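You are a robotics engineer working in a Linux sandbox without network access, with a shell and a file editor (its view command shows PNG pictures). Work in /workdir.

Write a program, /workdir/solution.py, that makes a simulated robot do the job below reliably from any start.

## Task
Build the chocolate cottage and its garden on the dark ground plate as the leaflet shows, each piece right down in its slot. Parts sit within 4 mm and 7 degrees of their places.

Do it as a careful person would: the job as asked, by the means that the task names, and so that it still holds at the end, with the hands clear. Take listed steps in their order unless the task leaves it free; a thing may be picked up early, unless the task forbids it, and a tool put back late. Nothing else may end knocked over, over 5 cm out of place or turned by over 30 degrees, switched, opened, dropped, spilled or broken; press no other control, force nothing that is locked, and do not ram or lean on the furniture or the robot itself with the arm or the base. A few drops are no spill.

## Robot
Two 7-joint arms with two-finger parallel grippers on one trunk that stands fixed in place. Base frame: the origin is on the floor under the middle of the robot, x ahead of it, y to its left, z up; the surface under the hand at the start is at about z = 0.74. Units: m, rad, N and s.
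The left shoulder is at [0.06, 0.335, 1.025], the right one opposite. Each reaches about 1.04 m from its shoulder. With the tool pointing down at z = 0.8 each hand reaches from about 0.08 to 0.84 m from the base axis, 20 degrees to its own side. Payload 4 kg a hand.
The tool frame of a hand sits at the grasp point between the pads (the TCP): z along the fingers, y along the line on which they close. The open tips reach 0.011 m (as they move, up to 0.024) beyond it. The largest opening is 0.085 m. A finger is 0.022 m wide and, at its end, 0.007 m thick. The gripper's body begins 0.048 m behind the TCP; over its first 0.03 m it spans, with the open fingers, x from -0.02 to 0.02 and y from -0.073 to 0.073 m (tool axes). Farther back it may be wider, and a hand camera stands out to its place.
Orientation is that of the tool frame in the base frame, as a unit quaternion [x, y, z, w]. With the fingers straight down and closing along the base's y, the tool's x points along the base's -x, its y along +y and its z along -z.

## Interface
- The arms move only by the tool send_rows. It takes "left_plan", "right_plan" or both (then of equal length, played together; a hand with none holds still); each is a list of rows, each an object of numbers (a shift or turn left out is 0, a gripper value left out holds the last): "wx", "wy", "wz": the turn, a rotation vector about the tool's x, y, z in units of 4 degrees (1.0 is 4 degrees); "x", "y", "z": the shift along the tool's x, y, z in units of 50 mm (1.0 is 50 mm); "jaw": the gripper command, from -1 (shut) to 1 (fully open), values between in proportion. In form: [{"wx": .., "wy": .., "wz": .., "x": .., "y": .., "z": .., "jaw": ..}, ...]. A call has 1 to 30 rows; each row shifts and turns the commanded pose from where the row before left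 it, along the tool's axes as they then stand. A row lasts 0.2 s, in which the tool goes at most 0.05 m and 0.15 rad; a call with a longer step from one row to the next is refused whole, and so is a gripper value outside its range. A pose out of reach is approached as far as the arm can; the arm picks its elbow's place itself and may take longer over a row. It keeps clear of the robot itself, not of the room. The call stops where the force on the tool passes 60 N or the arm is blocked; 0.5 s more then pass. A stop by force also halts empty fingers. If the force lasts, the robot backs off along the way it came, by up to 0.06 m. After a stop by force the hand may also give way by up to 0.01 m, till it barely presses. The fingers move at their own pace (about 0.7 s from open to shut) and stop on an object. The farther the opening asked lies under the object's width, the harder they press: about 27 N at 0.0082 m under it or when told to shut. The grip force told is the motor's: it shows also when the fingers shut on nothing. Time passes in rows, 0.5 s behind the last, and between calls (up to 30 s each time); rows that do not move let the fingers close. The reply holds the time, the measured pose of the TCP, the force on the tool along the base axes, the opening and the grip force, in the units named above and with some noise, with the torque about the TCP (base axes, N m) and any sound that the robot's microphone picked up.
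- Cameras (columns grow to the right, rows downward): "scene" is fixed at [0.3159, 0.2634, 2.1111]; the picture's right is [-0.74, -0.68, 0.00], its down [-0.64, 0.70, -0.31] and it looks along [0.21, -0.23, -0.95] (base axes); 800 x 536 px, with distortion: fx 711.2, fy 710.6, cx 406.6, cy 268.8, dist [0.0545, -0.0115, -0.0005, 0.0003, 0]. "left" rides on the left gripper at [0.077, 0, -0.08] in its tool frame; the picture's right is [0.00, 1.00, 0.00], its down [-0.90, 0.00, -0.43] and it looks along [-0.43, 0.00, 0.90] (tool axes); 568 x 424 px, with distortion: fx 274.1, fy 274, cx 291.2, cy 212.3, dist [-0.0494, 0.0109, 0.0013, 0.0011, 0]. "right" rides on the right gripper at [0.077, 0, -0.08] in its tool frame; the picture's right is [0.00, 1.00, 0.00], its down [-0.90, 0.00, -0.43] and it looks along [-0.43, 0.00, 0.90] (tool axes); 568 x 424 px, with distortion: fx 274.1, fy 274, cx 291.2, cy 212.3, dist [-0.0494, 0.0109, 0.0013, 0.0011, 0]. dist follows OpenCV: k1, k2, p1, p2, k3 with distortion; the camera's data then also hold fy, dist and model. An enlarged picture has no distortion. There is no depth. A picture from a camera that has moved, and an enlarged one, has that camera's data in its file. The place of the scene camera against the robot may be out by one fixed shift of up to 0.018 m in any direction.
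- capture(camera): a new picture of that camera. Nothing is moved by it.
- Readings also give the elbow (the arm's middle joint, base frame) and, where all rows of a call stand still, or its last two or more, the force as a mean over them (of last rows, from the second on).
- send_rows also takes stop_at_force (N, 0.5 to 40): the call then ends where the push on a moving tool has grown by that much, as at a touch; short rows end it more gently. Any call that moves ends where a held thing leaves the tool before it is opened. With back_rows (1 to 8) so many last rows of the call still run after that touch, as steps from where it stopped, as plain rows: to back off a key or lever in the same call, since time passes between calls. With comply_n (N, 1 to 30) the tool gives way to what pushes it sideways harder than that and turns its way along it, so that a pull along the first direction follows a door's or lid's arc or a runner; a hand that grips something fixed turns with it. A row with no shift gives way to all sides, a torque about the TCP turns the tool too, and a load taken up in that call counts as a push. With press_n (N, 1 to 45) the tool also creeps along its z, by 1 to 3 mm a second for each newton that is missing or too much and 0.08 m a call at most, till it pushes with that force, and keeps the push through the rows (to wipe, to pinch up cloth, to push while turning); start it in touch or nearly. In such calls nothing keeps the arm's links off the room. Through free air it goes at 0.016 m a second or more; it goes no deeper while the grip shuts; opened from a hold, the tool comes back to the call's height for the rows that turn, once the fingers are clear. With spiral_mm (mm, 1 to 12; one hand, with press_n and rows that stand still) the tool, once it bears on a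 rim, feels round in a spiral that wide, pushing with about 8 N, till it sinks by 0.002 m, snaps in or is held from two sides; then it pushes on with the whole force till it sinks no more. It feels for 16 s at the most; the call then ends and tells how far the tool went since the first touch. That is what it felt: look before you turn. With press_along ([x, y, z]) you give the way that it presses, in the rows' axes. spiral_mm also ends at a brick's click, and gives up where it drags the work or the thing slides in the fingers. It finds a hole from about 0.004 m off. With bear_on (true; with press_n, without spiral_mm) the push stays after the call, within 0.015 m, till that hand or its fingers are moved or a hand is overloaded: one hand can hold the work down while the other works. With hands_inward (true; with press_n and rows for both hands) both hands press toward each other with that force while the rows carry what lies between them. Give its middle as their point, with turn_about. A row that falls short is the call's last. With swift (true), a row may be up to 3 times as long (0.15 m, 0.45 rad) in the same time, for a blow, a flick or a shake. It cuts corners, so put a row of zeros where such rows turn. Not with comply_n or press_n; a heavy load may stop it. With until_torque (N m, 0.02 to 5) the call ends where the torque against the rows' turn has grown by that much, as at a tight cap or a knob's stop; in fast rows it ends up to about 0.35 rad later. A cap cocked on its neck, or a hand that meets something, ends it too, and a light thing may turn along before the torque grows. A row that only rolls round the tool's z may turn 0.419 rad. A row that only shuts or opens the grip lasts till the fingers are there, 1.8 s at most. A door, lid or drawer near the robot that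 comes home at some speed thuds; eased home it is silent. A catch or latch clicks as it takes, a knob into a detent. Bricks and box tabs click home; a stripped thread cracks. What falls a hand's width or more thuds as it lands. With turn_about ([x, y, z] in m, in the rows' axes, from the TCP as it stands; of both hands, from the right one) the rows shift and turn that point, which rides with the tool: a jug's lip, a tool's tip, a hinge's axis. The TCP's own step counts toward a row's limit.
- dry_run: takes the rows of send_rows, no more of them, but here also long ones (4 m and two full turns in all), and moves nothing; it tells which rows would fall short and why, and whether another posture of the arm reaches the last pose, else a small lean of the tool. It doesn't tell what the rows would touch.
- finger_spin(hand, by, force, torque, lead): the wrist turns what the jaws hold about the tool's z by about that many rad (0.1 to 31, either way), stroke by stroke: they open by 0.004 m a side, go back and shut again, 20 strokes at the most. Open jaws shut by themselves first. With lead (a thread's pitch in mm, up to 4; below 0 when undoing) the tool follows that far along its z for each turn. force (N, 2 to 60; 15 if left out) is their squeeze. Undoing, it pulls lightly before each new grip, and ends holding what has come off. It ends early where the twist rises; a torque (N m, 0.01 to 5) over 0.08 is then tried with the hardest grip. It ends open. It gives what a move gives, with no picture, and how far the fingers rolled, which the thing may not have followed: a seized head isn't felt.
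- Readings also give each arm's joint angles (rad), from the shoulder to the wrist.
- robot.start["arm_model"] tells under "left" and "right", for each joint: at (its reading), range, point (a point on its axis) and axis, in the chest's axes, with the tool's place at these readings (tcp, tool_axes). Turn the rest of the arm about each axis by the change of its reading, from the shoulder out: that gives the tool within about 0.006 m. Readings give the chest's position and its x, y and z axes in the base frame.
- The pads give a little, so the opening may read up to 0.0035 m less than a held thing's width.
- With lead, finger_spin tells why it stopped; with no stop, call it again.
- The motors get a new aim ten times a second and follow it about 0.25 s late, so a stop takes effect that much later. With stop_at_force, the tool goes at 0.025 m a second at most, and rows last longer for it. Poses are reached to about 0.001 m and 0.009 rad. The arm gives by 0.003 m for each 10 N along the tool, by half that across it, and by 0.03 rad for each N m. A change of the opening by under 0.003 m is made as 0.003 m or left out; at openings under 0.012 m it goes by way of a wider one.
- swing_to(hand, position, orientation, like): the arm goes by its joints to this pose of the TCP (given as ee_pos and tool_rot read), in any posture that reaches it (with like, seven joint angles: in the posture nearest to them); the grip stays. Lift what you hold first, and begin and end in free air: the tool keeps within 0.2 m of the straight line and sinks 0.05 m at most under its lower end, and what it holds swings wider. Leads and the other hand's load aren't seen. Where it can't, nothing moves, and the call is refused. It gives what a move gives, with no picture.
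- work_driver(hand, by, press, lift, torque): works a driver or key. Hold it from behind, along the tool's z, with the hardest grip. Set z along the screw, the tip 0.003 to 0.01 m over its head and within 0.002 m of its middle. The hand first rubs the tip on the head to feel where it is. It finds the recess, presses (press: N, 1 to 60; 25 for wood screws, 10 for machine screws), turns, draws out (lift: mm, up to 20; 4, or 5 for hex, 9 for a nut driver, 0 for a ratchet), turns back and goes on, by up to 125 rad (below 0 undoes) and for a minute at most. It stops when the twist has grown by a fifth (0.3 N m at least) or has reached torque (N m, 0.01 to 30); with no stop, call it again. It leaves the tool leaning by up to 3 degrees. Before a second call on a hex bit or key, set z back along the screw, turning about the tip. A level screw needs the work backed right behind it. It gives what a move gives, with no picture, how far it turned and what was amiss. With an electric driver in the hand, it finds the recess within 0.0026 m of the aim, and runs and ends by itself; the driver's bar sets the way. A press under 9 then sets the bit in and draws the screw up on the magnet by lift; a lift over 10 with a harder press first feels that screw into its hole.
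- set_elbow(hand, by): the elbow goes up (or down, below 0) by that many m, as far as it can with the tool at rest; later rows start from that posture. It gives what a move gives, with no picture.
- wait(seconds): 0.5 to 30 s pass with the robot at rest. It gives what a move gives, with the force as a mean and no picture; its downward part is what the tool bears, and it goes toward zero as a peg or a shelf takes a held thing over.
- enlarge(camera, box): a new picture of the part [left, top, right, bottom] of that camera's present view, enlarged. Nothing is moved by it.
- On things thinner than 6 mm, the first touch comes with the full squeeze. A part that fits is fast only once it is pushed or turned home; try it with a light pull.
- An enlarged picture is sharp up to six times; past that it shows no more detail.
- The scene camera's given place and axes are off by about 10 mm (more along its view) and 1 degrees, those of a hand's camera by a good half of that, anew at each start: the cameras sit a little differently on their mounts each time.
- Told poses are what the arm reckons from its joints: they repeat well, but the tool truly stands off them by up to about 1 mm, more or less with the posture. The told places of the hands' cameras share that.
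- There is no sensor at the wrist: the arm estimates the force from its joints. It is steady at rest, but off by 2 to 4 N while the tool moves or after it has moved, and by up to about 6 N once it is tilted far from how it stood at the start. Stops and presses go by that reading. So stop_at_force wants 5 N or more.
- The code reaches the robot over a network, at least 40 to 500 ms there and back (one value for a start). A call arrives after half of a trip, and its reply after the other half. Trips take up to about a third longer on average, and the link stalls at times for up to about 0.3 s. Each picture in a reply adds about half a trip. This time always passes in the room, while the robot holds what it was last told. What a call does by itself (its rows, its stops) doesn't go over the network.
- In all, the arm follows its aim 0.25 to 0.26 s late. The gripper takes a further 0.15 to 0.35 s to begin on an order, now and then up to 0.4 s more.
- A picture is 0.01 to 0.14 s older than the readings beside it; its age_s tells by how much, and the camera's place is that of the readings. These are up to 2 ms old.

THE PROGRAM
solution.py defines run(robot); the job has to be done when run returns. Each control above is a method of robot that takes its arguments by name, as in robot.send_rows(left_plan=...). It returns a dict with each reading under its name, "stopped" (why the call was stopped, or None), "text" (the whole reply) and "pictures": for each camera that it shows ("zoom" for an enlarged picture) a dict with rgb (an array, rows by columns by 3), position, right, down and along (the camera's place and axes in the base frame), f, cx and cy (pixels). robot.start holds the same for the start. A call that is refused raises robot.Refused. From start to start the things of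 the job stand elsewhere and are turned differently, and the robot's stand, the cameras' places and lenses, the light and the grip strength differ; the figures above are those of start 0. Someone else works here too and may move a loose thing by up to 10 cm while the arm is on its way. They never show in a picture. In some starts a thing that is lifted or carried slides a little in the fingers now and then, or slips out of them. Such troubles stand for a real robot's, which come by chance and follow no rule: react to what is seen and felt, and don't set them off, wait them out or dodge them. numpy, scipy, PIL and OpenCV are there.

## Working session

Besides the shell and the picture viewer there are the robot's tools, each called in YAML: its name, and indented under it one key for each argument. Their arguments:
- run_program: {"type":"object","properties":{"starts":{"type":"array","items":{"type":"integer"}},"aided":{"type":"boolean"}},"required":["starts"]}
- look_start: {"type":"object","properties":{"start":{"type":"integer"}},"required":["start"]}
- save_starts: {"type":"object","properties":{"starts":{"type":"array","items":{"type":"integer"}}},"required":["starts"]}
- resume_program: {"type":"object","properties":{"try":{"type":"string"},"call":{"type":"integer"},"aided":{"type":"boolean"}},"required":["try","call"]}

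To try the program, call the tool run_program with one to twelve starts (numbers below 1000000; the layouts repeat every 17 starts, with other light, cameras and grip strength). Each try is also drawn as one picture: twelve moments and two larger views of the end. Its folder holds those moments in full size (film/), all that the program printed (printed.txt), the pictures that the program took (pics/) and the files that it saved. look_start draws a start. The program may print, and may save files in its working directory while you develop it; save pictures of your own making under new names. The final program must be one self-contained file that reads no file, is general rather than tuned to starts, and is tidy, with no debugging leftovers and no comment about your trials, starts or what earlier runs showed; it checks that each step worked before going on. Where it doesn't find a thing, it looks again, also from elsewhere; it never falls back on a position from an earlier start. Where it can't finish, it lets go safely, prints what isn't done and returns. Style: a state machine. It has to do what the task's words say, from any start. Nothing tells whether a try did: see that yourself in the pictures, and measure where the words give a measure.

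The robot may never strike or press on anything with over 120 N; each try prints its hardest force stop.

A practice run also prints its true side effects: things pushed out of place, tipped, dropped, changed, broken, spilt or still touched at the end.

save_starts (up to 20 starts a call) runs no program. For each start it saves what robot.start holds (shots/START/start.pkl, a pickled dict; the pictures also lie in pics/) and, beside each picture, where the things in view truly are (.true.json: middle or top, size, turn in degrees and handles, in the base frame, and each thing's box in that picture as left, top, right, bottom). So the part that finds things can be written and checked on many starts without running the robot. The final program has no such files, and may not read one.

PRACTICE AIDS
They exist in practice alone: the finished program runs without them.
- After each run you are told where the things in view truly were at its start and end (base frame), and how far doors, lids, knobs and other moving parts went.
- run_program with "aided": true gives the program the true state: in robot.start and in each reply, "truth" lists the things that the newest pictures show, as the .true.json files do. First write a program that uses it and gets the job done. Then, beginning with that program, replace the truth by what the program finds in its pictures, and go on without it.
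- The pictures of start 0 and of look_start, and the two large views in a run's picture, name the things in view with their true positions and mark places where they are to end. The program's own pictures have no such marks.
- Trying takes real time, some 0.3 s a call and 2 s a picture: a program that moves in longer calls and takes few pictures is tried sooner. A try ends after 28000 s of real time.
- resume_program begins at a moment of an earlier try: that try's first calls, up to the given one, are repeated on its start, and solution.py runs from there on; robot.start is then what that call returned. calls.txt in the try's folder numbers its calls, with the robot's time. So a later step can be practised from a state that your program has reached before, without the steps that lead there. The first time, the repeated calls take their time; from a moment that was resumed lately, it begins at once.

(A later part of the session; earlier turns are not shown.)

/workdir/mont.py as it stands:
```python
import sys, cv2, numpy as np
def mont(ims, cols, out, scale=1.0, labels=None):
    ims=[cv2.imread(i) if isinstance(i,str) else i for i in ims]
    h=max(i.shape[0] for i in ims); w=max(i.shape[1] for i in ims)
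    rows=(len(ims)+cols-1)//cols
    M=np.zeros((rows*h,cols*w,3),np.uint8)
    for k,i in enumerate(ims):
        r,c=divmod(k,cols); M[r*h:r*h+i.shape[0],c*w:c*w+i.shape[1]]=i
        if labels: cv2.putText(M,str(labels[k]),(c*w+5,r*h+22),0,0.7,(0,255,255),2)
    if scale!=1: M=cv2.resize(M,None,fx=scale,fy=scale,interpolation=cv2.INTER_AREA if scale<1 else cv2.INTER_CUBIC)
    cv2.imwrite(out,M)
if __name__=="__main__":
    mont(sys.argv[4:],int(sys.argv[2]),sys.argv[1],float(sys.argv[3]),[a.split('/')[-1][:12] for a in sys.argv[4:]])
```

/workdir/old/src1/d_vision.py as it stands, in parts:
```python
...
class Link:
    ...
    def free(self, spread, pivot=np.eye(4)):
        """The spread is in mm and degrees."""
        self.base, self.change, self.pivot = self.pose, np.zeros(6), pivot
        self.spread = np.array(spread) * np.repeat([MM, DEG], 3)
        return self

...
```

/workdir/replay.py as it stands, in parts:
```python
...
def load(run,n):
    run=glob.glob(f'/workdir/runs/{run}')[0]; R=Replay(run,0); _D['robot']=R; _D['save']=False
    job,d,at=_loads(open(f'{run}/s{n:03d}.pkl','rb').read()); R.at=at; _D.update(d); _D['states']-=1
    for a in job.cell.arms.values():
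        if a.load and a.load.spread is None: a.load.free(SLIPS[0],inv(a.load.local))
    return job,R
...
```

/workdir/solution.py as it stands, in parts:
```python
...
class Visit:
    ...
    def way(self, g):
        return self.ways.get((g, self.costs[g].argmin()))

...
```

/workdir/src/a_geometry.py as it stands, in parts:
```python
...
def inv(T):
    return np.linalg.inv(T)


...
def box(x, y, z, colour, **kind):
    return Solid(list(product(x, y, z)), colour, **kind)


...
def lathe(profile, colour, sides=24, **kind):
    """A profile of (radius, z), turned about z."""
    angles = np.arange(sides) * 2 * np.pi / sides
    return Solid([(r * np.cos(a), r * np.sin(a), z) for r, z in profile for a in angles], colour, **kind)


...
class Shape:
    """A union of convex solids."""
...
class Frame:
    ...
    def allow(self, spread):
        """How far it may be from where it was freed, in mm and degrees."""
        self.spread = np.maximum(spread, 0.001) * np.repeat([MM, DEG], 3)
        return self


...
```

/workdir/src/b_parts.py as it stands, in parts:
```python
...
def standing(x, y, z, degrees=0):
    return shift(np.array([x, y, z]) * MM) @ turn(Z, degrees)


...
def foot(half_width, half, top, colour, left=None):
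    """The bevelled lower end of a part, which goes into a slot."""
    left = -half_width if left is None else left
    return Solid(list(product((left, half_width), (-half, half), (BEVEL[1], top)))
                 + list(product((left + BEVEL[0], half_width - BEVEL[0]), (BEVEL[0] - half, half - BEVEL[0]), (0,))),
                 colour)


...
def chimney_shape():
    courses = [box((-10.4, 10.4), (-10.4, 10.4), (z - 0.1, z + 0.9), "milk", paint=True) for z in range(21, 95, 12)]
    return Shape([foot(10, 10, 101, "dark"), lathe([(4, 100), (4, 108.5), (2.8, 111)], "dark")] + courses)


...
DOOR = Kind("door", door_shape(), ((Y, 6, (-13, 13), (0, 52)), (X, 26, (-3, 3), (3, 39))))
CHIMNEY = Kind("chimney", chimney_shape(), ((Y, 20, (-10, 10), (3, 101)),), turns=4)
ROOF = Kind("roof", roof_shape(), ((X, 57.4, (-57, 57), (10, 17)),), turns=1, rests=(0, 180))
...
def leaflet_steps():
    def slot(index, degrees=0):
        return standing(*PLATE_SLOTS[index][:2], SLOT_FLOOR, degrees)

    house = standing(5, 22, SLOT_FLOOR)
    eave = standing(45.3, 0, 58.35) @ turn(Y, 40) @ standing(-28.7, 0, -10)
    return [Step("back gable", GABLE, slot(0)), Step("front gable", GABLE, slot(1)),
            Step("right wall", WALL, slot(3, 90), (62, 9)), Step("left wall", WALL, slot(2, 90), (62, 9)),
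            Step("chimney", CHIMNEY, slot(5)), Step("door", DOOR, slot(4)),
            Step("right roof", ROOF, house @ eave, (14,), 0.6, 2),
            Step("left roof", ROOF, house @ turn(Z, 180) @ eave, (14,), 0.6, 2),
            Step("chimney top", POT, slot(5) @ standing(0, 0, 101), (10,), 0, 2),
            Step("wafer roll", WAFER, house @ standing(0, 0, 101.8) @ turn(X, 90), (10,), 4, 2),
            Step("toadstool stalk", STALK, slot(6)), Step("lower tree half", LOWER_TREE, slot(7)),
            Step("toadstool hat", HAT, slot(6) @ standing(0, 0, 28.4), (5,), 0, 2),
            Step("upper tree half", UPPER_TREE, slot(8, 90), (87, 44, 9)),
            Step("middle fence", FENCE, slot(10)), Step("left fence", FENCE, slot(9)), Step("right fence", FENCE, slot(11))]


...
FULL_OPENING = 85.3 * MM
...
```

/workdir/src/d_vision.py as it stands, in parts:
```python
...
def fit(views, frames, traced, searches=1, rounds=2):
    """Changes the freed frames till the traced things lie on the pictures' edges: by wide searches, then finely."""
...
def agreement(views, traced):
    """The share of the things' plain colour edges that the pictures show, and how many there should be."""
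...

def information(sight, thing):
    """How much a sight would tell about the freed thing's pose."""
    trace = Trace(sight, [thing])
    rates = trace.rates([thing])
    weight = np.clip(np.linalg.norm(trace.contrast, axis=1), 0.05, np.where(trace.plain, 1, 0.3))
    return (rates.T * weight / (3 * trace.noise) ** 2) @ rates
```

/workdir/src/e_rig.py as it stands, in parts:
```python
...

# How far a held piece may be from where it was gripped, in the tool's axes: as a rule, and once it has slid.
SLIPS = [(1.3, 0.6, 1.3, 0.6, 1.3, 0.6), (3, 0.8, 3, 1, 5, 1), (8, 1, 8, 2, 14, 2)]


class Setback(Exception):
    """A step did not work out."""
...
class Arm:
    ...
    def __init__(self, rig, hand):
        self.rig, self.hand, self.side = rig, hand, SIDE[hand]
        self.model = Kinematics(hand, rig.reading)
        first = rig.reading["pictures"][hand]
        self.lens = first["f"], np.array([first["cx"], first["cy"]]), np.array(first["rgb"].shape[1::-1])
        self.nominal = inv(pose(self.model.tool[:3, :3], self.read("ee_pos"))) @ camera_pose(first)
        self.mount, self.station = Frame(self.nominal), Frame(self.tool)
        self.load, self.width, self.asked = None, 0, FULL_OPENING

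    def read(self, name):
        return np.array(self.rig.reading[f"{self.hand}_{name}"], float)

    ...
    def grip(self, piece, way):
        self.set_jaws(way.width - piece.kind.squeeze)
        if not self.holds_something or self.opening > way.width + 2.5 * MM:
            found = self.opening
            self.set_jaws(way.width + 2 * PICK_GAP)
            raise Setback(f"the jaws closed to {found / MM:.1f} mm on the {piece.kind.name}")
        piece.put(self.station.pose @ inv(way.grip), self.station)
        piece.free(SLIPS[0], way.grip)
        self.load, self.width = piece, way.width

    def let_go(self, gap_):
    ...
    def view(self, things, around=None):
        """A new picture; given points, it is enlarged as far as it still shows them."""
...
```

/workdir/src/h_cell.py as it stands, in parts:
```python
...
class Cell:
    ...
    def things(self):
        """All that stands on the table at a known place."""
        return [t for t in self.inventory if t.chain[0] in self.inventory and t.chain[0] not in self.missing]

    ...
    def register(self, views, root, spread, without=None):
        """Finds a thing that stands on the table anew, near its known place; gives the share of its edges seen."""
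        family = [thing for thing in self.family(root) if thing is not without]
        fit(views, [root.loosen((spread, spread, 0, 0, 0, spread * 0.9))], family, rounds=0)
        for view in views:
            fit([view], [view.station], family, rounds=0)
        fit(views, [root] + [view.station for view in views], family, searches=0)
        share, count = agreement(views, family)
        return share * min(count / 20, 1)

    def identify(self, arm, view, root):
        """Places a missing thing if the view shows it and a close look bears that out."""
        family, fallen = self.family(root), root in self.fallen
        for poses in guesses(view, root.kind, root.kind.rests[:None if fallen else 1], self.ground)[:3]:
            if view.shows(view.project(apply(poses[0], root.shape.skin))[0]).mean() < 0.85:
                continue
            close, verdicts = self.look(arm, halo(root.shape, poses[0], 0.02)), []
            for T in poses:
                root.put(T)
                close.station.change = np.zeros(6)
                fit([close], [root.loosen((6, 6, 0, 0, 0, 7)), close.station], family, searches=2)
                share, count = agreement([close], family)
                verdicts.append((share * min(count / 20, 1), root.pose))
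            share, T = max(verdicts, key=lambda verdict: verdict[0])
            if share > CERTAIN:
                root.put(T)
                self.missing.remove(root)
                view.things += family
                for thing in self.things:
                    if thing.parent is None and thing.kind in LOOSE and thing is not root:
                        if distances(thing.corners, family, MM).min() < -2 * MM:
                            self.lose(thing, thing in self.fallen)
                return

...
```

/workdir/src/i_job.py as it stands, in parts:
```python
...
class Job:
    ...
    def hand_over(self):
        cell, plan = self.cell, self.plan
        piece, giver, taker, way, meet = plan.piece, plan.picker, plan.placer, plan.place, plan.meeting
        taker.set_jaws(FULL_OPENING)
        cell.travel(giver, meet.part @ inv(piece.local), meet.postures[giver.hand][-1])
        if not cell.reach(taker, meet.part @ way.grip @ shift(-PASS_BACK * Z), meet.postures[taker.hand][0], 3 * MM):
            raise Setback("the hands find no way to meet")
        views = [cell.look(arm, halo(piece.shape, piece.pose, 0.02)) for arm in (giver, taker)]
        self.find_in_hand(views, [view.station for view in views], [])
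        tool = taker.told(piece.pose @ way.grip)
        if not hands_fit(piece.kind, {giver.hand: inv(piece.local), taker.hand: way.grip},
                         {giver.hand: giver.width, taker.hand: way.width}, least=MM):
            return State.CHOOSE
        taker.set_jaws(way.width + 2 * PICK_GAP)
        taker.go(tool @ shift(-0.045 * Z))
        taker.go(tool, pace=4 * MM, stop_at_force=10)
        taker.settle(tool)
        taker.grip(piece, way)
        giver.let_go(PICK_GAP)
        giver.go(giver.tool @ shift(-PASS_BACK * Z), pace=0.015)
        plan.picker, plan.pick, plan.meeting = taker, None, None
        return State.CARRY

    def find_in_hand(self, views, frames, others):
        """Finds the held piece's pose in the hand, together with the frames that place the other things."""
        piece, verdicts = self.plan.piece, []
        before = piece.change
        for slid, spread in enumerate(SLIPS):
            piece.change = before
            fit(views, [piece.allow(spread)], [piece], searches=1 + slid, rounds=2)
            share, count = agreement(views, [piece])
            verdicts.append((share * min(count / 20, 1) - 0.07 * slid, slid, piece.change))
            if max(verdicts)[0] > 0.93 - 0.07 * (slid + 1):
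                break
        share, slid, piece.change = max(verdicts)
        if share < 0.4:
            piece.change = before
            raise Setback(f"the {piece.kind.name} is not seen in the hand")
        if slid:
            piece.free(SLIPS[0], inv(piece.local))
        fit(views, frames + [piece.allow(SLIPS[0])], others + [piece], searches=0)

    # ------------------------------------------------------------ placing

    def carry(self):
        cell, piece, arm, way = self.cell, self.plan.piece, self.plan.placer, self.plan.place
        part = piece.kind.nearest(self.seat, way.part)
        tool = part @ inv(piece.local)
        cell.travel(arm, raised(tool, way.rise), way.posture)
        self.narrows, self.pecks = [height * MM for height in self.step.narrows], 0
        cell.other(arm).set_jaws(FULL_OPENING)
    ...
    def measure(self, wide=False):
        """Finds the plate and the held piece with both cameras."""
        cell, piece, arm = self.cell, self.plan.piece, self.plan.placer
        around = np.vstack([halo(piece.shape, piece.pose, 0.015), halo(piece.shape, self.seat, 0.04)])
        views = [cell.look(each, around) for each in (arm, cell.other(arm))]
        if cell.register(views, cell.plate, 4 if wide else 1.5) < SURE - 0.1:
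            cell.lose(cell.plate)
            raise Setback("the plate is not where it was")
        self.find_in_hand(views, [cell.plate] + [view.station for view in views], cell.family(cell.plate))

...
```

View /workdir/v/m.png

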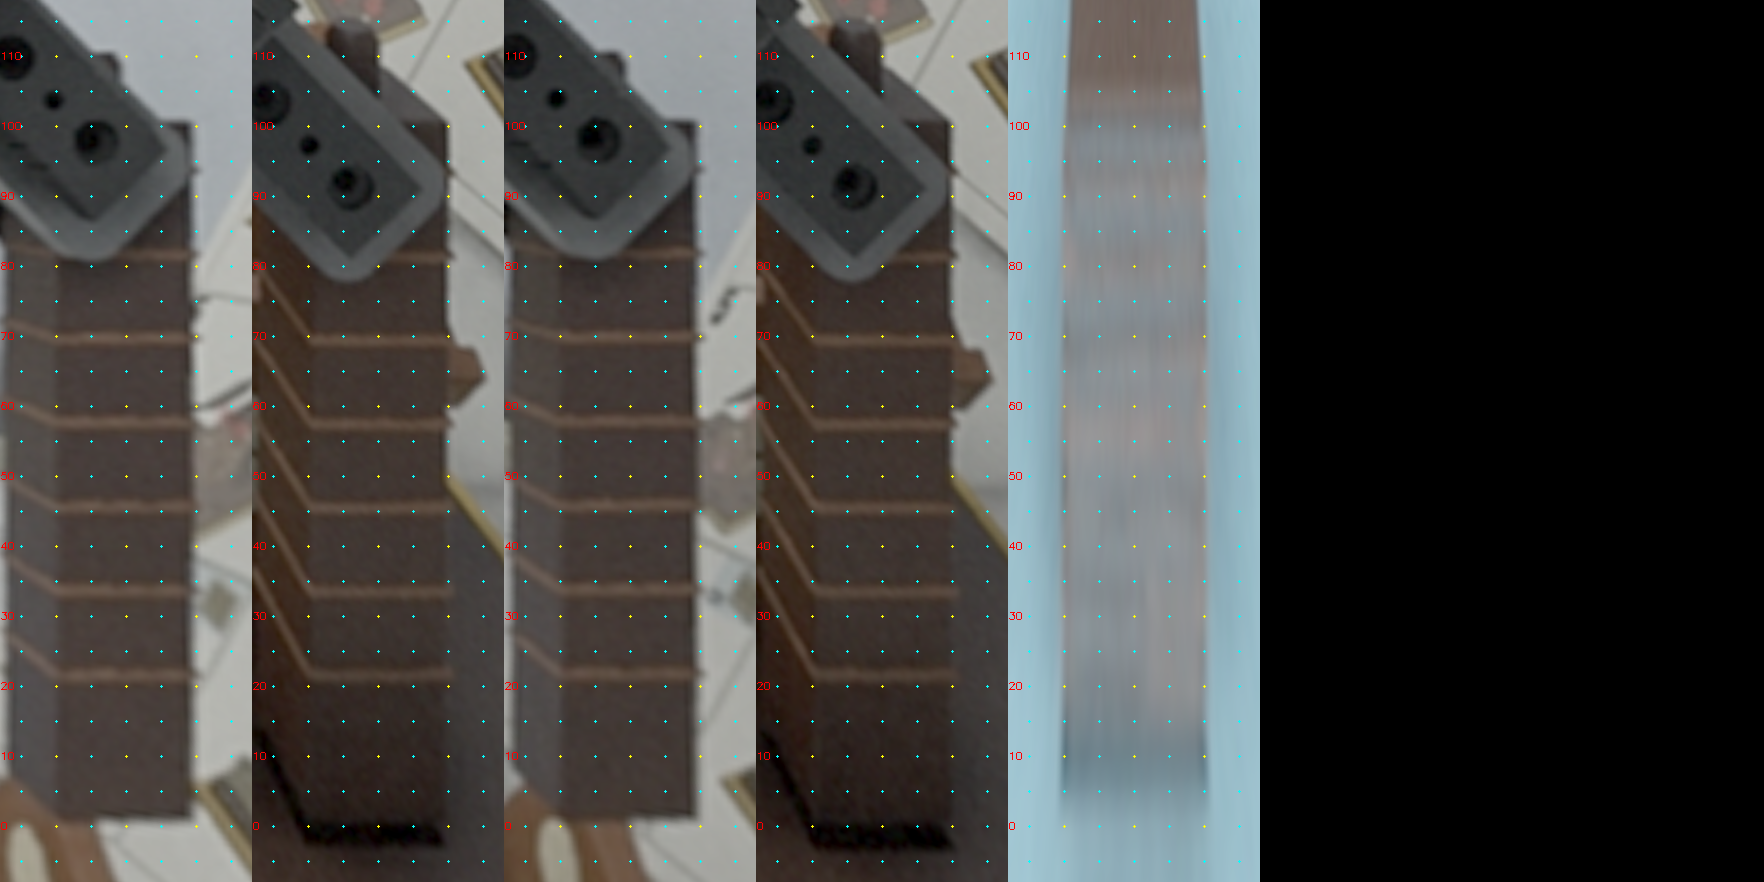

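```bash
cd /workdir; python3 - <<'E'
import re
p='src/b_parts.py'; s=open(p).read()
s=s.replace('''    courses = [box((-10.4, 10.4), (-10.4, 10.4), (z - 0.1, z + 0.9), "milk", paint=True) for z in range(21, 95, 12)]
    return Shape([foot(10, 10, 101, "dark"), lathe([(4, 100), (4, 108.5), (2.8, 111)], "dark")] + courses)''','''    courses = [box((-10.2, 10.2), (-10.2, 10.2), (z + 0.2, z + 1.4), "milk", paint=True) for z in range(20, 95, 12)]
    body = box((-9.75, 9.75), (-9.75, 9.75), (0, 100), "dark")
    return Shape([body, lathe([(4, 99), (4, 108.5), (2.8, 111)], "dark")] + courses)''')
s=s.replace('((Y, 20, (-10, 10), (3, 101)),), turns=4','((Y, 19.5, (-9, 9), (3, 99)),), turns=4').replace('standing(0, 0, 101), (10,)','standing(0, 0, 100), (11,)')
open(p,'w').write(s)
E
python3 crop.py 012_start0 42 2 2>&1 | tail -20; python3 replay.py 012_start1 41 2 | grep -E "chimney|MEAS"
```

```text
   218 send_ l n1  [ 737.5 -150.1  865. ] F [ 0. -0.  0.] open 19.5 20.9 t 424  
      agree ground plate 0.91 n362 pic75 [-0.2 -0.6 -0.7  0.  -0.  -0. ] [ 0.2  0.  -0.4  0.   0.   0. ]
      agree chimney 0.58 n57 pic75
      agree chimney 0.50 n54 pic75
      agree chimney 0.53 n53 pic75
    MEASURE h 13.9 stray 1.83 off [ 0.69  1.68 13.9   0.49  0.16 -0.05] inhand [ 1.9  -0.09  0.76 -0.08  0.37 -0.1 ] plate [721.69 -71.52 -95.33]
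   221 send_ l n1  [ 736.5 -151.5  954.9] F [ 0. -0. -2.] open 19.5 20.6 t 428  
      agree ground plate 0.92 n285 pic77 [-0.3 -0.6 -0.5  0.  -0.1  0. ] [ 0.2 -0.  -0.4  0.   0.1  0. ]
      agree chimney 0.90 n87 pic77
    MEASURE h 116.4 stray 1.51 off [  1.43   0.47 116.44   0.5   -0.17   0.01] inhand [ 2.66 -0.38  1.03 -0.04  0.04 -0.19] plate [721.5  -71.64 -95.34]
   224 send_ l n1  [ 737.3 -149.6  967.9] F [-1.  0. -1.] open 19.5 20.9 t 432  
   225 send_ l n30  [ 737.2 -149.8  865.8] F [-1. -0. -0.] open 19.5 20.9 t 438  
   226 send_ l n4  [ 736.4 -150.3  864. ] F [-0. -1. -1.] open 19.5 20.4 t 438  
   227 send_ l n3  [ 737.6 -149.4  864.5] F [ 0. -1. -1.] open 19.5 20.8 t 439  
      agree ground plate 0.93 n358 pic79 [-0.2 -0.5 -0.7  0.  -0.  -0. ] [ 0.2  0.  -0.5  0.   0.   0. ]
      agree chimney 0.35 n49 pic79
      agree chimney 0.42 n52 pic79
      agree chimney 0.43 n53 pic79
  SETBACK the chimney is not seen in the hand
ENDED Setback('the chimney is not seen in the hand')
== 41 CARRY [chimney] call 195 t 0 cpu 1
      agree chimney 0.86 n83 pic72
      agree chimney 0.96 n76 pic72
    MEASURE h 116.3 stray 1.60 off [ -0.81  -1.24 116.3   -0.98  -0.29   0.5 ] inhand [-0.06  0.08  0.89  0.92 -0.41  0.46] plate [706.01 -30.57 -64.44]
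== 42 ALIGN [chimney] call 200 t 408 cpu 3
      agree chimney 0.87 n38 pic74
    MEASURE h 17.1 stray 1.25 off [-0.82 -0.74 17.12 -0.5   0.06  0.63] inhand [ 0.29  0.06  0.64  0.65 -0.34  0.21] plate [706.03 -30.5  -64.54]
      agree chimney 0.79 n39 pic76
      agree chimney 0.79 n39 pic76
    MEASURE h 13.2 stray 0.59 off [-0.54  0.21 13.18  0.04 -0.    0.07] inhand [ 0.15  0.04  0.76  0.63 -0.34  0.2 ] plate [705.96 -30.45 -64.52]
      agree chimney 0.92 n72 pic78
    MEASURE h 118.5 stray 0.66 off [ -0.52   0.39 118.47  -0.31  -0.67  -0.02] inhand [-0.08 -0.02  0.84  0.87 -0.53  0.55] plate [706.06 -30.48 -64.48]
```

View /workdir/v/m.png

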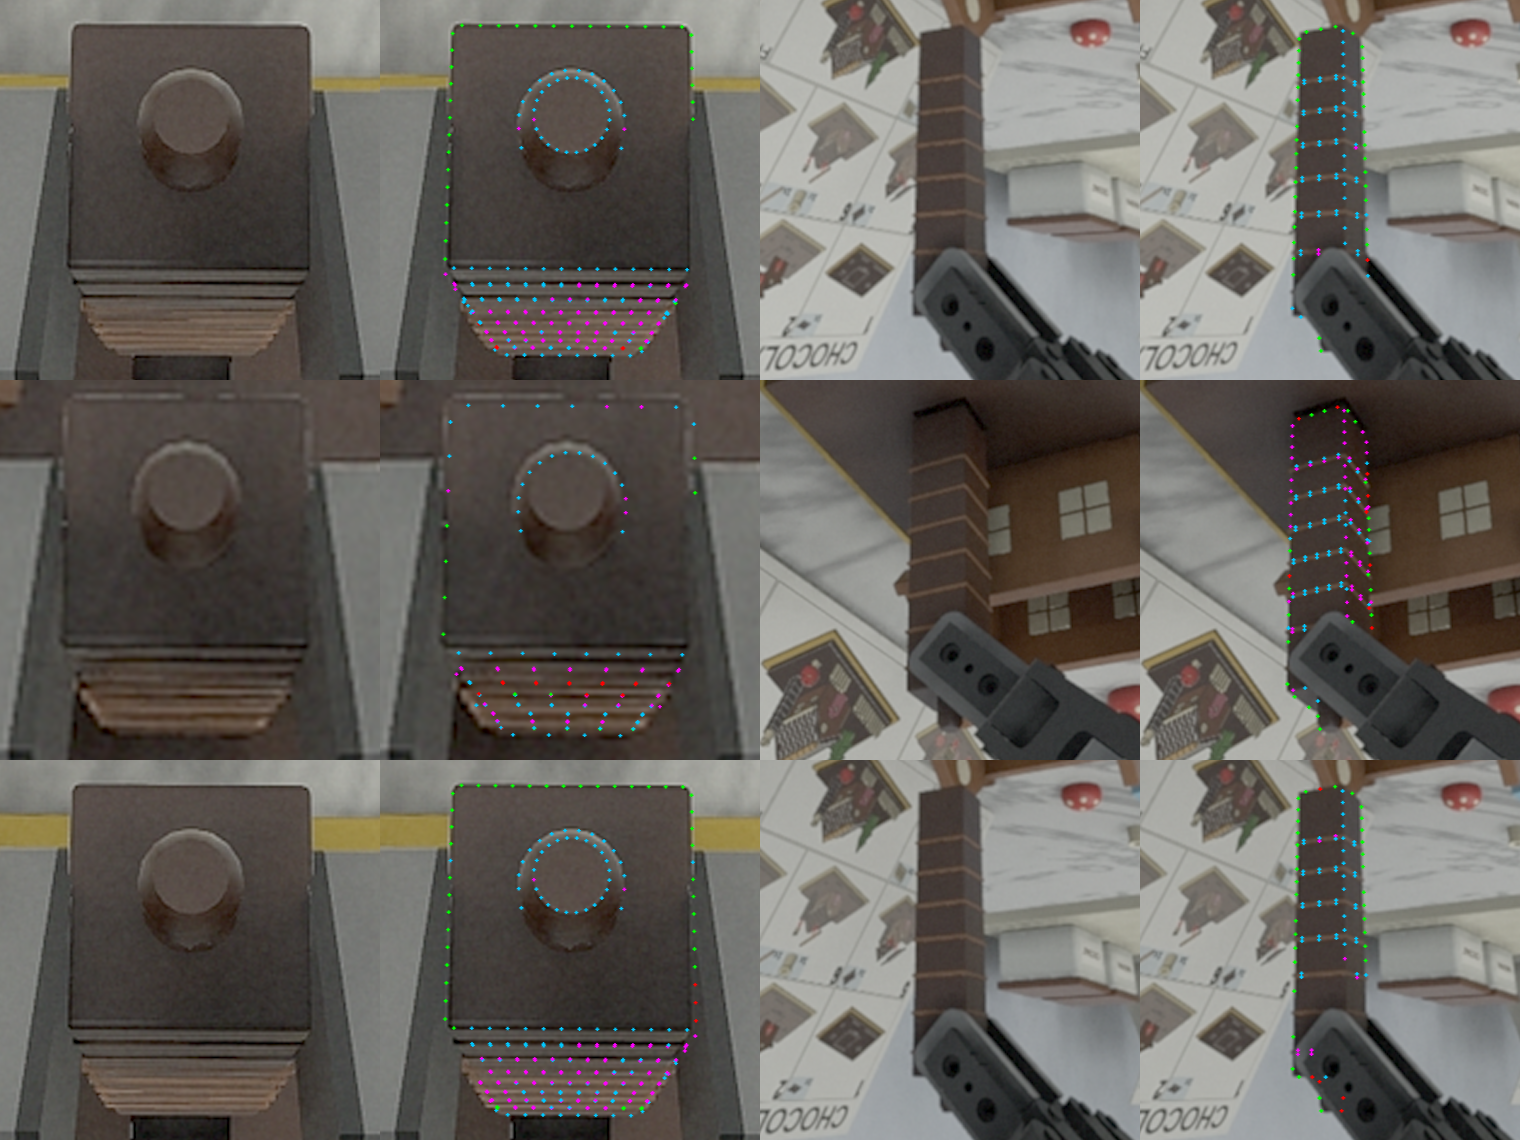

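```bash
cd /workdir; python3 - <<'E'
p='src/e_rig.py'; s=open(p).read()
s=s.replace('''# How far a held piece may be from where it was gripped, in the tool's axes: as a rule, and once it has slid.
SLIPS = [(1.3, 0.6, 1.3, 0.6, 1.3, 0.6), (3, 0.8, 3, 1, 5, 1), (8, 1, 8, 2, 14, 2)]
''','''# How far a held piece may be from its known place in the tool's axes: once seen there, as gripped, and after slides.
SLIPS = [(0.3, 0.2, 0.3, 0.25, 0.3, 0.25), (1.3, 0.6, 1.3, 0.6, 1.3, 0.6), (3, 0.8, 3, 1, 5, 1), (8, 1, 8, 2, 14, 2)]
''')
s=s.replace("self.load, self.width, self.asked = None, 0, FULL_OPENING","self.load, self.width, self.slips, self.asked = None, 0, SLIPS, FULL_OPENING")
s=s.replace('''        piece.free(SLIPS[0], way.grip)
        self.load, self.width = piece, way.width
''','''        self.load, self.width, self.slips = piece.free(SLIPS[1], way.grip), way.width, SLIPS[1:]
''')
open(p,'w').write(s)
p='src/i_job.py'; s=open(p).read()
a=s.index('    def find_in_hand'); b=s.index('    # ------------------------------------------------------------ placing')
s=s[:a]+'''    def find_in_hand(self, arm, views, frames, others):
        """Finds the held piece's pose in the hand, together with the frames that place the other things."""
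        piece, verdicts = arm.load, []
        for slid, spread in enumerate(arm.slips):
            piece.change = np.zeros(6)
            fit(views, [piece.allow(spread)], [piece], searches=1 + slid // 2)
            share = support(views, [piece])
            if not slid or share > 0.6:
                verdicts.append((share - 0.07 * slid, share, slid, piece.change))
            if max(verdicts)[0] > 0.93 - 0.07 * (slid + 1):
                break
        _, share, slid, piece.change = max(verdicts)
        fit(views, frames + [piece.allow(arm.slips[slid])], others + [piece], searches=0)
        if share < 0.25:
            raise Setback(f"the {piece.kind.name} is not seen in the hand")
        if slid or share > 0.75:
            arm.slips = SLIPS if share > 0.75 else SLIPS[1:]
            piece.free(SLIPS[0], inv(piece.local))

'''+s[b:]
s=s.replace("self.find_in_hand(views, [view.station for view in views], [])","self.find_in_hand(giver, views, [view.station for view in views], [])")
s=s.replace("self.find_in_hand(views, [cell.plate]","self.find_in_hand(arm, views, [cell.plate]")
open(p,'w').write(s)
p='src/d_vision.py'; s=open(p).read()
s=s.replace('''def information(sight''','''def support(views, traced):
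    """The agreement, which counts for less where few edges show."""
    share, count = agreement(views, traced)
    return share * min(count / 20, 1)


def information(sight''')
open(p,'w').write(s)
p='src/h_cell.py'; s=open(p).read()
s=s.replace('''        share, count = agreement(views, family)
        return share * min(count / 20, 1)
''','''        return support(views, family)
''')
s=s.replace('''                share, count = agreement([close], family)
                verdicts.append((share * min(count / 20, 1), root.pose))
''','''                verdicts.append((support([close], family), root.pose))
''')
open(p,'w').write(s)
p='replay.py'; s=open(p).read()
s=s.replace("        if a.load and a.load.spread is None: a.load.free(SLIPS[0],inv(a.load.local))","        if not hasattr(a,'slips'): a.slips=SLIPS[1:]; a.load and a.load.free(SLIPS[0],inv(a.load.local))")
open(p,'w').write(s)
E
python3 replay.py 012_start0 42 2 | grep -E "chimney|MEAS"; python3 replay.py 012_start1 41 2 | grep -E "chimney|MEAS"; cat > /tmp/stop.py <<'E'
STOP_AT = lambda job: job.setbacks>2
E
python3 build.py dev_log.py /tmp/stop.py
```

```text
== 42 CARRY [chimney] call 206 t 0 cpu 1
      agree chimney 0.92 n79 pic73
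    MEASURE h 117.5 stray 2.41 off [ -2.28   0.72 117.53   0.1    0.21   0.1 ] inhand [ 2.63 -0.33  1.05  0.01  0.02 -0.18] plate [721.68 -71.55 -95.37]
== 43 ALIGN [chimney] call 214 t 414 cpu 3
      agree chimney 0.45 n53 pic75
      agree chimney 0.44 n52 pic75
      agree chimney 0.55 n53 pic75
      agree chimney 0.55 n53 pic75
    MEASURE h 13.9 stray 1.53 off [ 0.66  1.36 13.88  0.51 -0.2   0.07] inhand [ 2.59 -0.37  1.11 -0.   -0.01 -0.23] plate [721.7  -71.48 -95.34]
      agree chimney 0.90 n87 pic77
    MEASURE h 116.4 stray 1.51 off [  1.42   0.46 116.45   0.49  -0.19   0.06] inhand [ 2.67 -0.37  1.05 -0.    0.03 -0.22] plate [721.49 -71.62 -95.34]
      agree chimney 0.42 n53 pic79
      agree chimney 0.38 n58 pic79
      agree chimney 0.44 n52 pic79
      agree chimney 0.39 n56 pic79
    MEASURE h 13.7 stray 0.98 off [ 0.84  0.46 13.67  0.56 -0.35  0.09] inhand [ 2.61 -0.38  1.11 -0.02 -0.07 -0.26] plate [721.66 -71.49 -95.34]
== 41 CARRY [chimney] call 195 t 0 cpu 1
      agree chimney 0.86 n83 pic72
      agree chimney 0.95 n87 pic72
    MEASURE h 116.4 stray 1.35 off [ -0.88  -0.86 116.4   -0.73  -0.25   0.48] inhand [-0.02  0.08  0.82  0.74 -0.37  0.31] plate [705.98 -30.58 -64.44]
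== 42 ALIGN [chimney] call 200 t 408 cpu 3
      agree chimney 0.84 n43 pic74
      agree chimney 0.84 n37 pic74
    MEASURE h 16.9 stray 1.32 off [-0.77 -0.88 16.92 -0.57  0.05  0.63] inhand [ 0.07  0.09  0.82  0.71 -0.34  0.26] plate [706.   -30.52 -64.54]
      agree chimney 0.79 n43 pic76
      agree chimney 0.79 n39 pic76
    MEASURE h 13.1 stray 0.59 off [-0.54  0.19 13.13  0.01 -0.01  0.08] inhand [ 0.1   0.1   0.81  0.67 -0.34  0.21] plate [705.94 -30.46 -64.51]
      agree chimney 0.97 n70 pic78
    MEASURE h 118.6 stray 1.14 off [ -0.65   0.91 118.64   0.03  -0.62   0.09] inhand [-0.    0.05  0.74  0.72 -0.46  0.24] plate [706.   -30.49 -64.47]
2071 lines
```

run_program:
  starts: [0,1,3]
  aided: true

```text
start 0: the program ran to its end; ended at 332 s after 169 calls; force stops 0; side effects: ct side1 is still touched; picture: runs/013_start0/film.png
truly, at the start (base frame, m): chocolate ground plate middle [0.722, -0.071, 0.748], turned -95.0 degrees; chocolate gable middle [0.709, 0.341, 0.792], turned -82.0 degrees; chocolate gable middle [0.66, 0.334, 0.792], turned -82.0 degrees; chocolate side wall middle [0.61, 0.327, 0.775], turned -82.0 degrees; chocolate side wall middle [0.561, 0.32, 0.775], turned -82.0 degrees; pink chocolate door middle [0.578, 0.201, 0.77], turned -82.0 degrees; chocolate chimney middle [0.711, 0.22, 0.799], turned -82.0 degrees; toadstool stalk middle [0.642, 0.21, 0.76], turned -82.0 degrees; lower tree half middle [0.662, -0.295, 0.787], turned -98.0 degrees; upper tree half middle [0.65, -0.384, 0.794], turned -98.0 degrees; chocolate fence middle [0.613, -0.288, 0.762], turned -98.0 degrees; chocolate fence middle [0.6, -0.377, 0.762], turned -98.0 degrees; chocolate fence middle [0.563, -0.281, 0.762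], turned -98.0 degrees; chocolate roof middle [0.789, -0.274, 0.749], turned -93.0 degrees; chocolate roof middle [0.832, -0.379, 0.749], turned -111.0 degrees; wafer roll middle [0.726, -0.507, 0.745], turned -119.0 degrees
truly, at the end (base frame, m): chocolate ground plate middle [0.723, -0.071, 0.748], turned -95.0 degrees; chocolate gable middle [0.699, -0.074, 0.796], turned -95.0 degrees; chocolate gable middle [0.79, -0.083, 0.796], turned -95.0 degrees; chocolate side wall middle [0.61, 0.327, 0.775], turned -82.0 degrees; chocolate side wall middle [0.753, -0.114, 0.899], turned -5.0 degrees; pink chocolate door middle [0.578, 0.201, 0.77], turned -82.0 degrees; chocolate chimney middle [0.711, 0.22, 0.799], turned -82.0 degrees; toadstool stalk middle [0.642, 0.21, 0.76], turned -82.0 degrees; lower tree half middle [0.662, -0.295, 0.787], turned -98.0 degrees; upper tree half middle [0.65, -0.384, 0.794], turned -98.0 degrees; chocolate fence middle [0.613, -0.288, 0.762], turned -98.0 degrees; chocolate fence middle [0.6, -0.377, 0.762], turned -98.0 degrees; chocolate fence middle [0.563, -0.281, 0.762], turned -98.0 degrees; chocolate roof middle [0.789, -0.274, 0.749], turned -93.0 degrees; chocolate roof middle [0.832, -0.379, 0.749], turned -111.0 degrees; wafer roll middle [0.726, -0.507, 0.745], turned -119.0 degrees
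The back gable is in its place.
The front gable is in its place.
Setback in INSERT: the side wall is not seen in the hand
Setback in ALIGN: the side wall is not seen in the hand
Setback in CHOOSE: no grip takes the right wall to its place
END t 331.1 calls 169 pics 61 cpu 37

start 1: the program ran to its end; ended at 539 s after 260 calls; force stops 0; side effects: ct door is still touched; picture: runs/013_start1/film.png
truly, at the start (base frame, m): chocolate ground plate middle [0.705, -0.03, 0.748], turned -64.0 degrees; chocolate gable middle [0.7, 0.329, 0.792], turned -93.0 degrees; chocolate gable middle [0.65, 0.331, 0.792], turned -93.0 degrees; chocolate side wall middle [0.6, 0.334, 0.775], turned -93.0 degrees; chocolate side wall middle [0.55, 0.337, 0.775], turned -93.0 degrees; pink chocolate door middle [0.543, 0.217, 0.77], turned -93.0 degrees; chocolate chimney middle [0.678, 0.21, 0.799], turned -93.0 degrees; toadstool stalk middle [0.608, 0.214, 0.76], turned -93.0 degrees; lower tree half middle [0.677, -0.336, 0.787], turned -97.0 degrees; upper tree half middle [0.665, -0.426, 0.794], turned -97.0 degrees; chocolate fence middle [0.627, -0.33, 0.762], turned -97.0 degrees; chocolate fence middle [0.616, -0.419, 0.762], turned -97.0 degrees; chocolate fence middle [0.578, -0.324, 0.762], turned -97.0 degrees; chocolate roof middle [0.83, -0.28, 0.749], turned -86.0 degrees; chocolate roof middle [0.87, -0.384, 0.749], turned -97.0 degrees; wafer roll middle [0.785, -0.482, 0.745], turned -90.0 degrees
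truly, at the end (base frame, m): chocolate ground plate middle [0.705, -0.03, 0.748], turned -64.0 degrees; chocolate gable middle [0.686, -0.045, 0.796], turned 116.0 degrees; chocolate gable middle [0.769, -0.006, 0.796], turned -64.0 degrees; chocolate side wall middle [0.742, -0.056, 0.779], turned 25.0 degrees; chocolate side wall middle [0.713, 0.005, 0.779], turned 26.0 degrees; pink chocolate door middle [0.676, -0.05, 0.786], turned -65.0 degrees; chocolate chimney middle [0.775, -0.083, 0.803], turned -155.0 degrees; toadstool stalk middle [0.608, 0.213, 0.76], turned -93.0 degrees; upper tree half middle [0.665, -0.426, 0.794], turned -97.0 degrees; chocolate fence middle [0.627, -0.33, 0.762], turned -97.0 degrees; chocolate fence middle [0.616, -0.419, 0.762], turned -97.0 degrees; chocolate fence middle [0.578, -0.324, 0.762], turned -97.0 degrees; chocolate roof middle [0.83, -0.28, 0.749], turned -86.0 degrees; chocolate roof middle [0.87, -0.384, 0.749], turned -97.0 degrees; wafer roll middle [0.785, -0.482, 0.745], turned -90.0 degrees; chimney top middle [0.785, 0.319, 0.749], turned -68.0 degrees
The back gable is in its place.
The front gable is in its place.
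The right wall is in its place.
The left wall is in its place.
The chimney is in its place.
Setback in ALIGN: the door is not seen in the hand
Setback in ALIGN: the door is not seen in the hand
Setback in ALIGN: the door is not seen in the hand
END t 538.0 calls 260 pics 91 cpu 64

start 3: the program ran to its end; ended at 679 s after 317 calls; force stops 0; side effects: none; picture: runs/013_start3/film.png
truly, at the start (base frame, m): chocolate ground plate middle [0.733, -0.051, 0.748], turned -79.0 degrees; chocolate gable middle [0.687, 0.321, 0.792], turned -86.0 degrees; chocolate gable middle [0.637, 0.318, 0.792], turned -86.0 degrees; chocolate side wall middle [0.587, 0.314, 0.775], turned -86.0 degrees; chocolate side wall middle [0.537, 0.31, 0.775], turned -86.0 degrees; pink chocolate door middle [0.546, 0.191, 0.77], turned -86.0 degrees; chocolate chimney middle [0.681, 0.201, 0.799], turned -86.0 degrees; toadstool stalk middle [0.611, 0.195, 0.76], turned -86.0 degrees; lower tree half middle [0.65, -0.273, 0.787], turned -81.0 degrees; upper tree half middle [0.665, -0.362, 0.794], turned -81.0 degrees; chocolate fence middle [0.601, -0.281, 0.762], turned -81.0 degrees; chocolate fence middle [0.616, -0.37, 0.762], turned -81.0 degrees; chocolate fence middle [0.552, -0.289, 0.762], turned -81.0 degrees; chocolate roof middle [0.778, -0.278, 0.749], turned -100.0 degrees; chocolate roof middle [0.792, -0.383, 0.749], turned -92.0 degrees; wafer roll middle [0.692, -0.506, 0.745], turned -71.0 degrees
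truly, at the end (base frame, m): chocolate ground plate middle [0.733, -0.051, 0.748], turned -79.0 degrees; chocolate gable middle [0.711, -0.061, 0.796], turned -78.0 degrees; chocolate gable middle [0.801, -0.043, 0.796], turned -79.0 degrees; chocolate side wall middle [0.749, -0.019, 0.779], turned 11.0 degrees; chocolate side wall middle [0.762, -0.085, 0.779], turned 11.0 degrees; pink chocolate door middle [0.7, -0.062, 0.774], turned -78.0 degrees; chocolate chimney middle [0.788, -0.119, 0.803], turned -79.0 degrees; toadstool stalk middle [0.611, 0.195, 0.76], turned -86.0 degrees; lower tree half middle [0.65, -0.273, 0.787], turned -81.0 degrees; upper tree half middle [0.665, -0.362, 0.794], turned -81.0 degrees; chocolate fence middle [0.601, -0.281, 0.762], turned -81.0 degrees; chocolate fence middle [0.616, -0.37, 0.762], turned -81.0 degrees; chocolate fence middle [0.552, -0.289, 0.762], turned -81.0 degrees; chocolate roof middle [0.778, -0.278, 0.749], turned -100.0 degrees; chocolate roof middle [0.76, -0.074, 0.824], turned -79.0 degrees; wafer roll middle [0.692, -0.506, 0.745], turned -71.0 degrees
The back gable is in its place.
The front gable is in its place.
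The right wall is in its place.
The left wall is in its place.
The chimney is in its place.
The door is in its place.
The right roof is in its place.
Setback in LOCATE: the roof is not where it was
Setback in LOCATE: the roof is not where it was
Setback in LOCATE: the roof is not where it was
END t 678.9 calls 317 pics 111 cpu 79
```

```bash
cd /workdir; python3 sm.py '013*'; grep -n "" runs/013_start0/log.txt | tail -75 | cut -c1-200 | head -60
```

```text
# 013_start0
 1SURVEY
2 back gable t98: 4.6 l w8 45 0 131 -> r w8 60 0 40 8.2 | 40/3.3 A 12/0.7 I -1/0.9 SEAT[-0.18 -0.21 -0.55 0.09 0.13 -0.2 ]
11 front gable t190: 1.8 l w8 45 0 131 -> l w8 45 0 116 0.9 | 115/0.5 A 12/1.0 12/1.0 11/0.6 I -0/0.5 SEAT[ 0.5 -0.04 -0.54 -0.06 -0.32 -0.18]
19 right wall t252: 2.0 l w8 30 0 83 -> l w8 30 0 116 3.8 | 117/0.9 A 65/0.7 I* 56/5.0 !!24 SETBACK the side wall is not seen in the hand 25RECOVER
26 right wall t320: 1.6 l - -> l w8 30 0 116 0.0 | 115/1.7 A !!28 SETBACK the side wall is not seen in the hand 29RECOVER
30 right wall t330: 1.6 l - -> l w8 30 0 116 0.0 | 120/37.1
32 right wall t331: !!32 SETBACK no grip takes the right wall to its place 33RECOVER
# 013_start1
 1SURVEY
2 back gable t104: 0.9 l w8 30 0 131 -> l w8 30 0 40 1.9 | 40/1.8 A 12/1.1 12/0.5 I -1/0.6 SEAT[-0.23 0.01 -0.57 -0.23 -0.04 0.26]
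10 front gable t159: 1.2 l w8 15 0 131 -> l w8 15 0 116 0.9 | 116/0.6 A 12/1.1 12/0.3 I -0/0.5 SEAT[-0.45 0.27 -0.49 0.28 0.2 0.24]
18 right wall t233: 3.0 l w8 45 0 83 -> l w8 45 0 116 6.5 | 115/0.8 A 63/0.6 I 12/1.1 A 12/0.5 I 0/0.4 SEAT[ 0.19 -0.62 -0.08 -0.39 0.02 -0.24]
28 left wall t321: 1.5 l w8 30 0 72 -> l w8 30 0 116 2.7 | 116/1.1 A 64/0.9 64/0.4 I 11/0.6 A I 0/0.3 SEAT[-0.01 0.93 -0.13 0.4 0.08 0.27]
38 chimney t398: 1.2 l w20 45 0 72 -> l w20 45 0 116 6.4 | 117/0.5 A 13/0.5 I 0/0.5 SEAT[ 0.83 -0.53 -0.13 -0.69 -0.94 0.28]
46 door t454: 2.8 l w26 15 0 70 -> l w26 15 0 131 3.4 | 131/0.2 A !!50 SETBACK the door is not seen in the hand 51RECOVER
52 door t510: 2.7 l - -> l w26 15 0 131 0.0 | 132/1.2 A !!54 SETBACK the door is not seen in the hand 55RECOVER
56 door t526: 2.7 l - -> l w26 15 0 131 0.0 | 131/1.2 A !!58 SETBACK the door is not seen in the hand 59RECOVER
# 013_start3
 1SURVEY
2 back gable t94: 2.0 l w8 45 0 131 -> l w8 45 0 40 3.0 | 40/2.0 A 12/1.0 12/1.0 12/0.6 I -0/0.5 SEAT[ 0.36 0.16 -0.53 0.48 -0.08 -0.33]
10 front gable t151: 1.0 l w8 30 0 131 -> l w8 30 0 116 0.5 | 115/1.8 A 11/2.0 11/0.5 I -0/0.5 SEAT[-0.06 0.08 -0.38 -0.08 -0.17 0.36]
18 right wall t210: 2.4 l w8 45 0 83 -> l w8 45 0 116 6.2 | 116/1.9 A 64/0.8 64/0.7 I 10/0.8 A 12/0.6 I -0/0.1 SEAT[-0.25 -0.28 -0.21 -0.02 0.01 0.19]
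28 left wall t299: 1.4 l w8 30 0 72 -> l w8 30 0 116 2.4 | 116/1.6 A 64/0.5 I 11/0.7 A 12/0.5 I -0/0.5 SEAT[-0.1 0.11 -0.26 -0.06 0.26 -0.25]
38 chimney t373: 2.3 r w20 45 0 72 -> r w20 45 0 116 7.4 | 117/3.1 A 10/0.5 I 1/0.8 SEAT[ 0.21 0.69 1.67 -1.25 -1. -0.31]
46 door t442: 2.8 r w26 15 0 70 -> r w26 15 0 133 3.4 | 132/2.3 A 12/0.4 I -1/0.6 SEAT[-0.29 -0.9 -1.35 -0.49 0.06 -0.36]
54 right roof t501: 1.1 r w57 15 0 125 -> r w57 42 35 74 3.9 | 75/2.0 A 16/0.6 I 1/0.2 SEAT[-0.19 -0.1 0.26 0.08 0.11 -0.08]
62 left roof t554: 2.4 l w57 0 0 70 -> l w57 40 0 74 1.0 | !!63 SETBACK the roof is not where it was 64RECOVER
65 left roof t568: 66SURVEY
67 left roof t613: 2.4 l w57 0 0 70 -> l w57 40 0 74 0.9 | !!68 SETBACK the roof is not where it was 69RECOVER
70 left roof t625: 71SURVEY
72 left roof t667: 2.4 l w57 0 0 70 -> l w57 40 0 74 1.1 | !!73 SETBACK the roof is not where it was 74RECOVER
206:== 21 PICK [right wall] call 131 t 260 cpu 28
207:   132 send_ l n1 jaw [556.7 344.4 938.3] F [-1. -0. -0.] open 20.5 0.0 t 262  
208:   133 send_ l n2  [558.9 322.6 899.6] F [-1.  1.  0.] open 20.5 0.0 t 264  
209:   134 send_ l n21  [559.1 321.  817.8] F [-2. -0. -1.] open 20.5 0.0 t 268  
210:   135 send_ l n1  [559.6 322.3 816.6] F [-1.  0. -1.] open 20.5 0.0 t 269  
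211:   136 send_ l n1 jaw [559.4 322.5 816.3] F [-1.  0. -1.] open 8.0 26.9 t 270  
212:   137 send_ l n3  [559.3 322.3 830.5] F [-1. -1. -2.] open 8.0 27.0 t 272  
213:   138 send_ l n3  [559.3 321.5 899.9] F [-1.  0. -1.] open 8.0 26.6 t 273  
214:== 22 CARRY [right wall] call 138 t 273 cpu 28
215:   139 swing r n0  [ 399.7 -399.6 1020.6] F [-1.  1. -2.] open 85.3 0.0 t 277  dq 0.01
216:   140 send_ l n4  [ 509.1  323.1 1003.3] F [-1.  1. -1.] open 8.0 27.6 t 278  
217:   141 swing l n0  [ 737.3 -112.6  951.8] F [-0.  0. -0.] open 8.0 26.9 t 286  dq 0.08
218:   142 send_ l n1  [ 737.3 -111.4  937.5] F [ 0.  0. -0.] open 8.0 26.6 t 287  
219:   143 swing r n0  [ 712.8 -263.4  927.2] F [-2.  0. -1.] open 85.3 0.0 t 298  dq 0.02
220:      agree ground plate 0.98 n461 pic49 [-0.1 -0.4 -0.4  0.1 -0.  -0. ] [ 0.3  0.1 -0.2  0.   0.  -0. ]
221:      agree side wall 0.83 n140 pic49
222:      agree side wall 0.83 n141 pic49
223:    MEASURE h 116.8 stray 0.86 off [  0.46  -0.67 116.79  -0.2   -0.22   0.11] inhand [ 0.64 -0.45 -0.06  0.24 -0.28  0.03] plate [721.39 -71.75 -95.36]
224:== 23 ALIGN [right wall] call 145 t 298 cpu 29
225:   146 send_ l n1  [ 738.  -112.1  937.2] F [-1.  0. -1.] open 8.0 26.7 t 300  
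226:   147 send_ l n14  [ 736.8 -112.9  884.6] F [ 0. -0.  1.] open 8.0 26.8 t 303  
227:   148 send_ l n1  [ 736.6 -111.6  885. ] F [-0. -1.  0.] open 8.0 27.2 t 304  
228:   149 send_ l n1  [ 737.8 -112.   885.3] F [-1. -1. -0.] open 8.0 26.6 t 305  
229:      agree ground plate 0.99 n515 pic51 [ 0.  -0.2 -0.4  0.  -0.  -0. ] [ 0.2  0.2 -0.1  0.  -0.  -0. ]
230:      agree side wall 0.90 n119 pic51
231:    MEASURE h 64.9 stray 0.71 off [-0.7   0.1  64.91  0.16  0.24  0.08] inhand [ 0.69 -0.45 -0.    0.23 -0.25  0.06] plate [721.51 -71.64 -95.34]
232:== 24 INSERT [right wall] call 151 t 305 cpu 30
233:   152 send_ l n27  [ 737.7 -115.2  876. ] F [-1. -1.  0.] open 8.0 27.3 t 309 STOP stopped in row 9 (left hand): the force on the tool changed by as much as was asked; the commanded pose now lies
234:      agree ground plate 0.99 n514 pic53 [-0.1 -0.2 -0.5  0.1 -0.  -0. ] [ 0.2  0.2 -0.2  0.  -0.  -0. ]
235:      agree side wall 0.86 n111 pic53
236:      agree side wall 0.85 n110 pic53
237:    MEASURE h 55.5 stray 4.99 off [-1.97  4.4  55.47  0.73  1.12 -0.36] inhand [ 0.69 -0.48  0.12  0.15 -0.16  0.09] plate [721.52 -71.72 -95.34]
238:   155 send_ l n22  [ 734.3 -121.2  838.9] F [-7. -2.  8.] open 8.0 27.5 t 315  
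239:      agree ground plate 0.71 n501 pic55 [-0.1 -0.3 -0.5  0.  -0.1 -0. ] [ 0.3  0.1 -0.2  0.  -0.  -0.1]
240:      agree side wall 0.22 n122 pic55
241:      agree side wall 0.25 n130 pic55
242:      agree side wall 0.22 n136 pic55
243:      agree side wall 0.45 n142 pic55
244:  SETBACK the side wall is not seen in the hand
245:== 25 RECOVER [right wall] call 157 t 315 cpu 33
246:   158 send_ l n9  [ 738.2 -117.   916.8] F [-1.  0. -0.] open 8.0 26.8 t 320  
247:== 26 CHOOSE [right wall] call 158 t 320 cpu 33
248:    PLAN 1.6 left - -> left w8 tilt 30 back 0 rise 116 cpu 0.0
249:== 27 CARRY [right wall] call 158 t 320 cpu 33
250:   159 send_ l n1  [ 736.  -112.9  934.9] F [ 0.  1. -2.] open 8.0 26.1 t 321  
251:      agree ground plate 0.99 n459 pic57 [-0.1 -0.3 -0.5 -0.  -0.  -0. ] [ 0.3  0.1 -0.3  0.   0.  -0. ]
252:      agree side wall 0.28 n132 pic57
253:      agree side wall 0.35 n138 pic57
254:      agree side wall 0.35 n142 pic57
255:      agree side wall 0.31 n150 pic57
256:    MEASURE h 115.4 stray 1.73 off [  1.34   0.97 115.4    0.11   0.13   0.11] inhand [-0.08  0.08 -0.06 -0.02 -0.04 -0.03] plate [721.87 -71.75 -95.26]
257:== 28 ALIGN [right wall] call 161 t 321 cpu 34
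258:   162 send_ l n1  [ 737.3 -111.6  935.3] F [ 0.  0. -1.] open 8.0 26.5 t 324  
259:   163 send_ l n13  [ 737.3 -112.2  884.1] F [-0.  0.  1.] open 8.0 26.6 t 327  
260:      agree ground plate 0.97 n516 pic59 [-0.1 -0.3 -0.4  0.  -0.  -0. ] [ 0.3  0.1 -0.2  0.  -0.  -0. ]
261:      agree side wall 0.18 n115 pic59
262:      agree side wall 0.19 n118 pic59
263:      agree side wall 0.25 n120 pic59
264:      agree side wall 0.20 n139 pic59
265:  SETBACK the side wall is not seen in the hand
```

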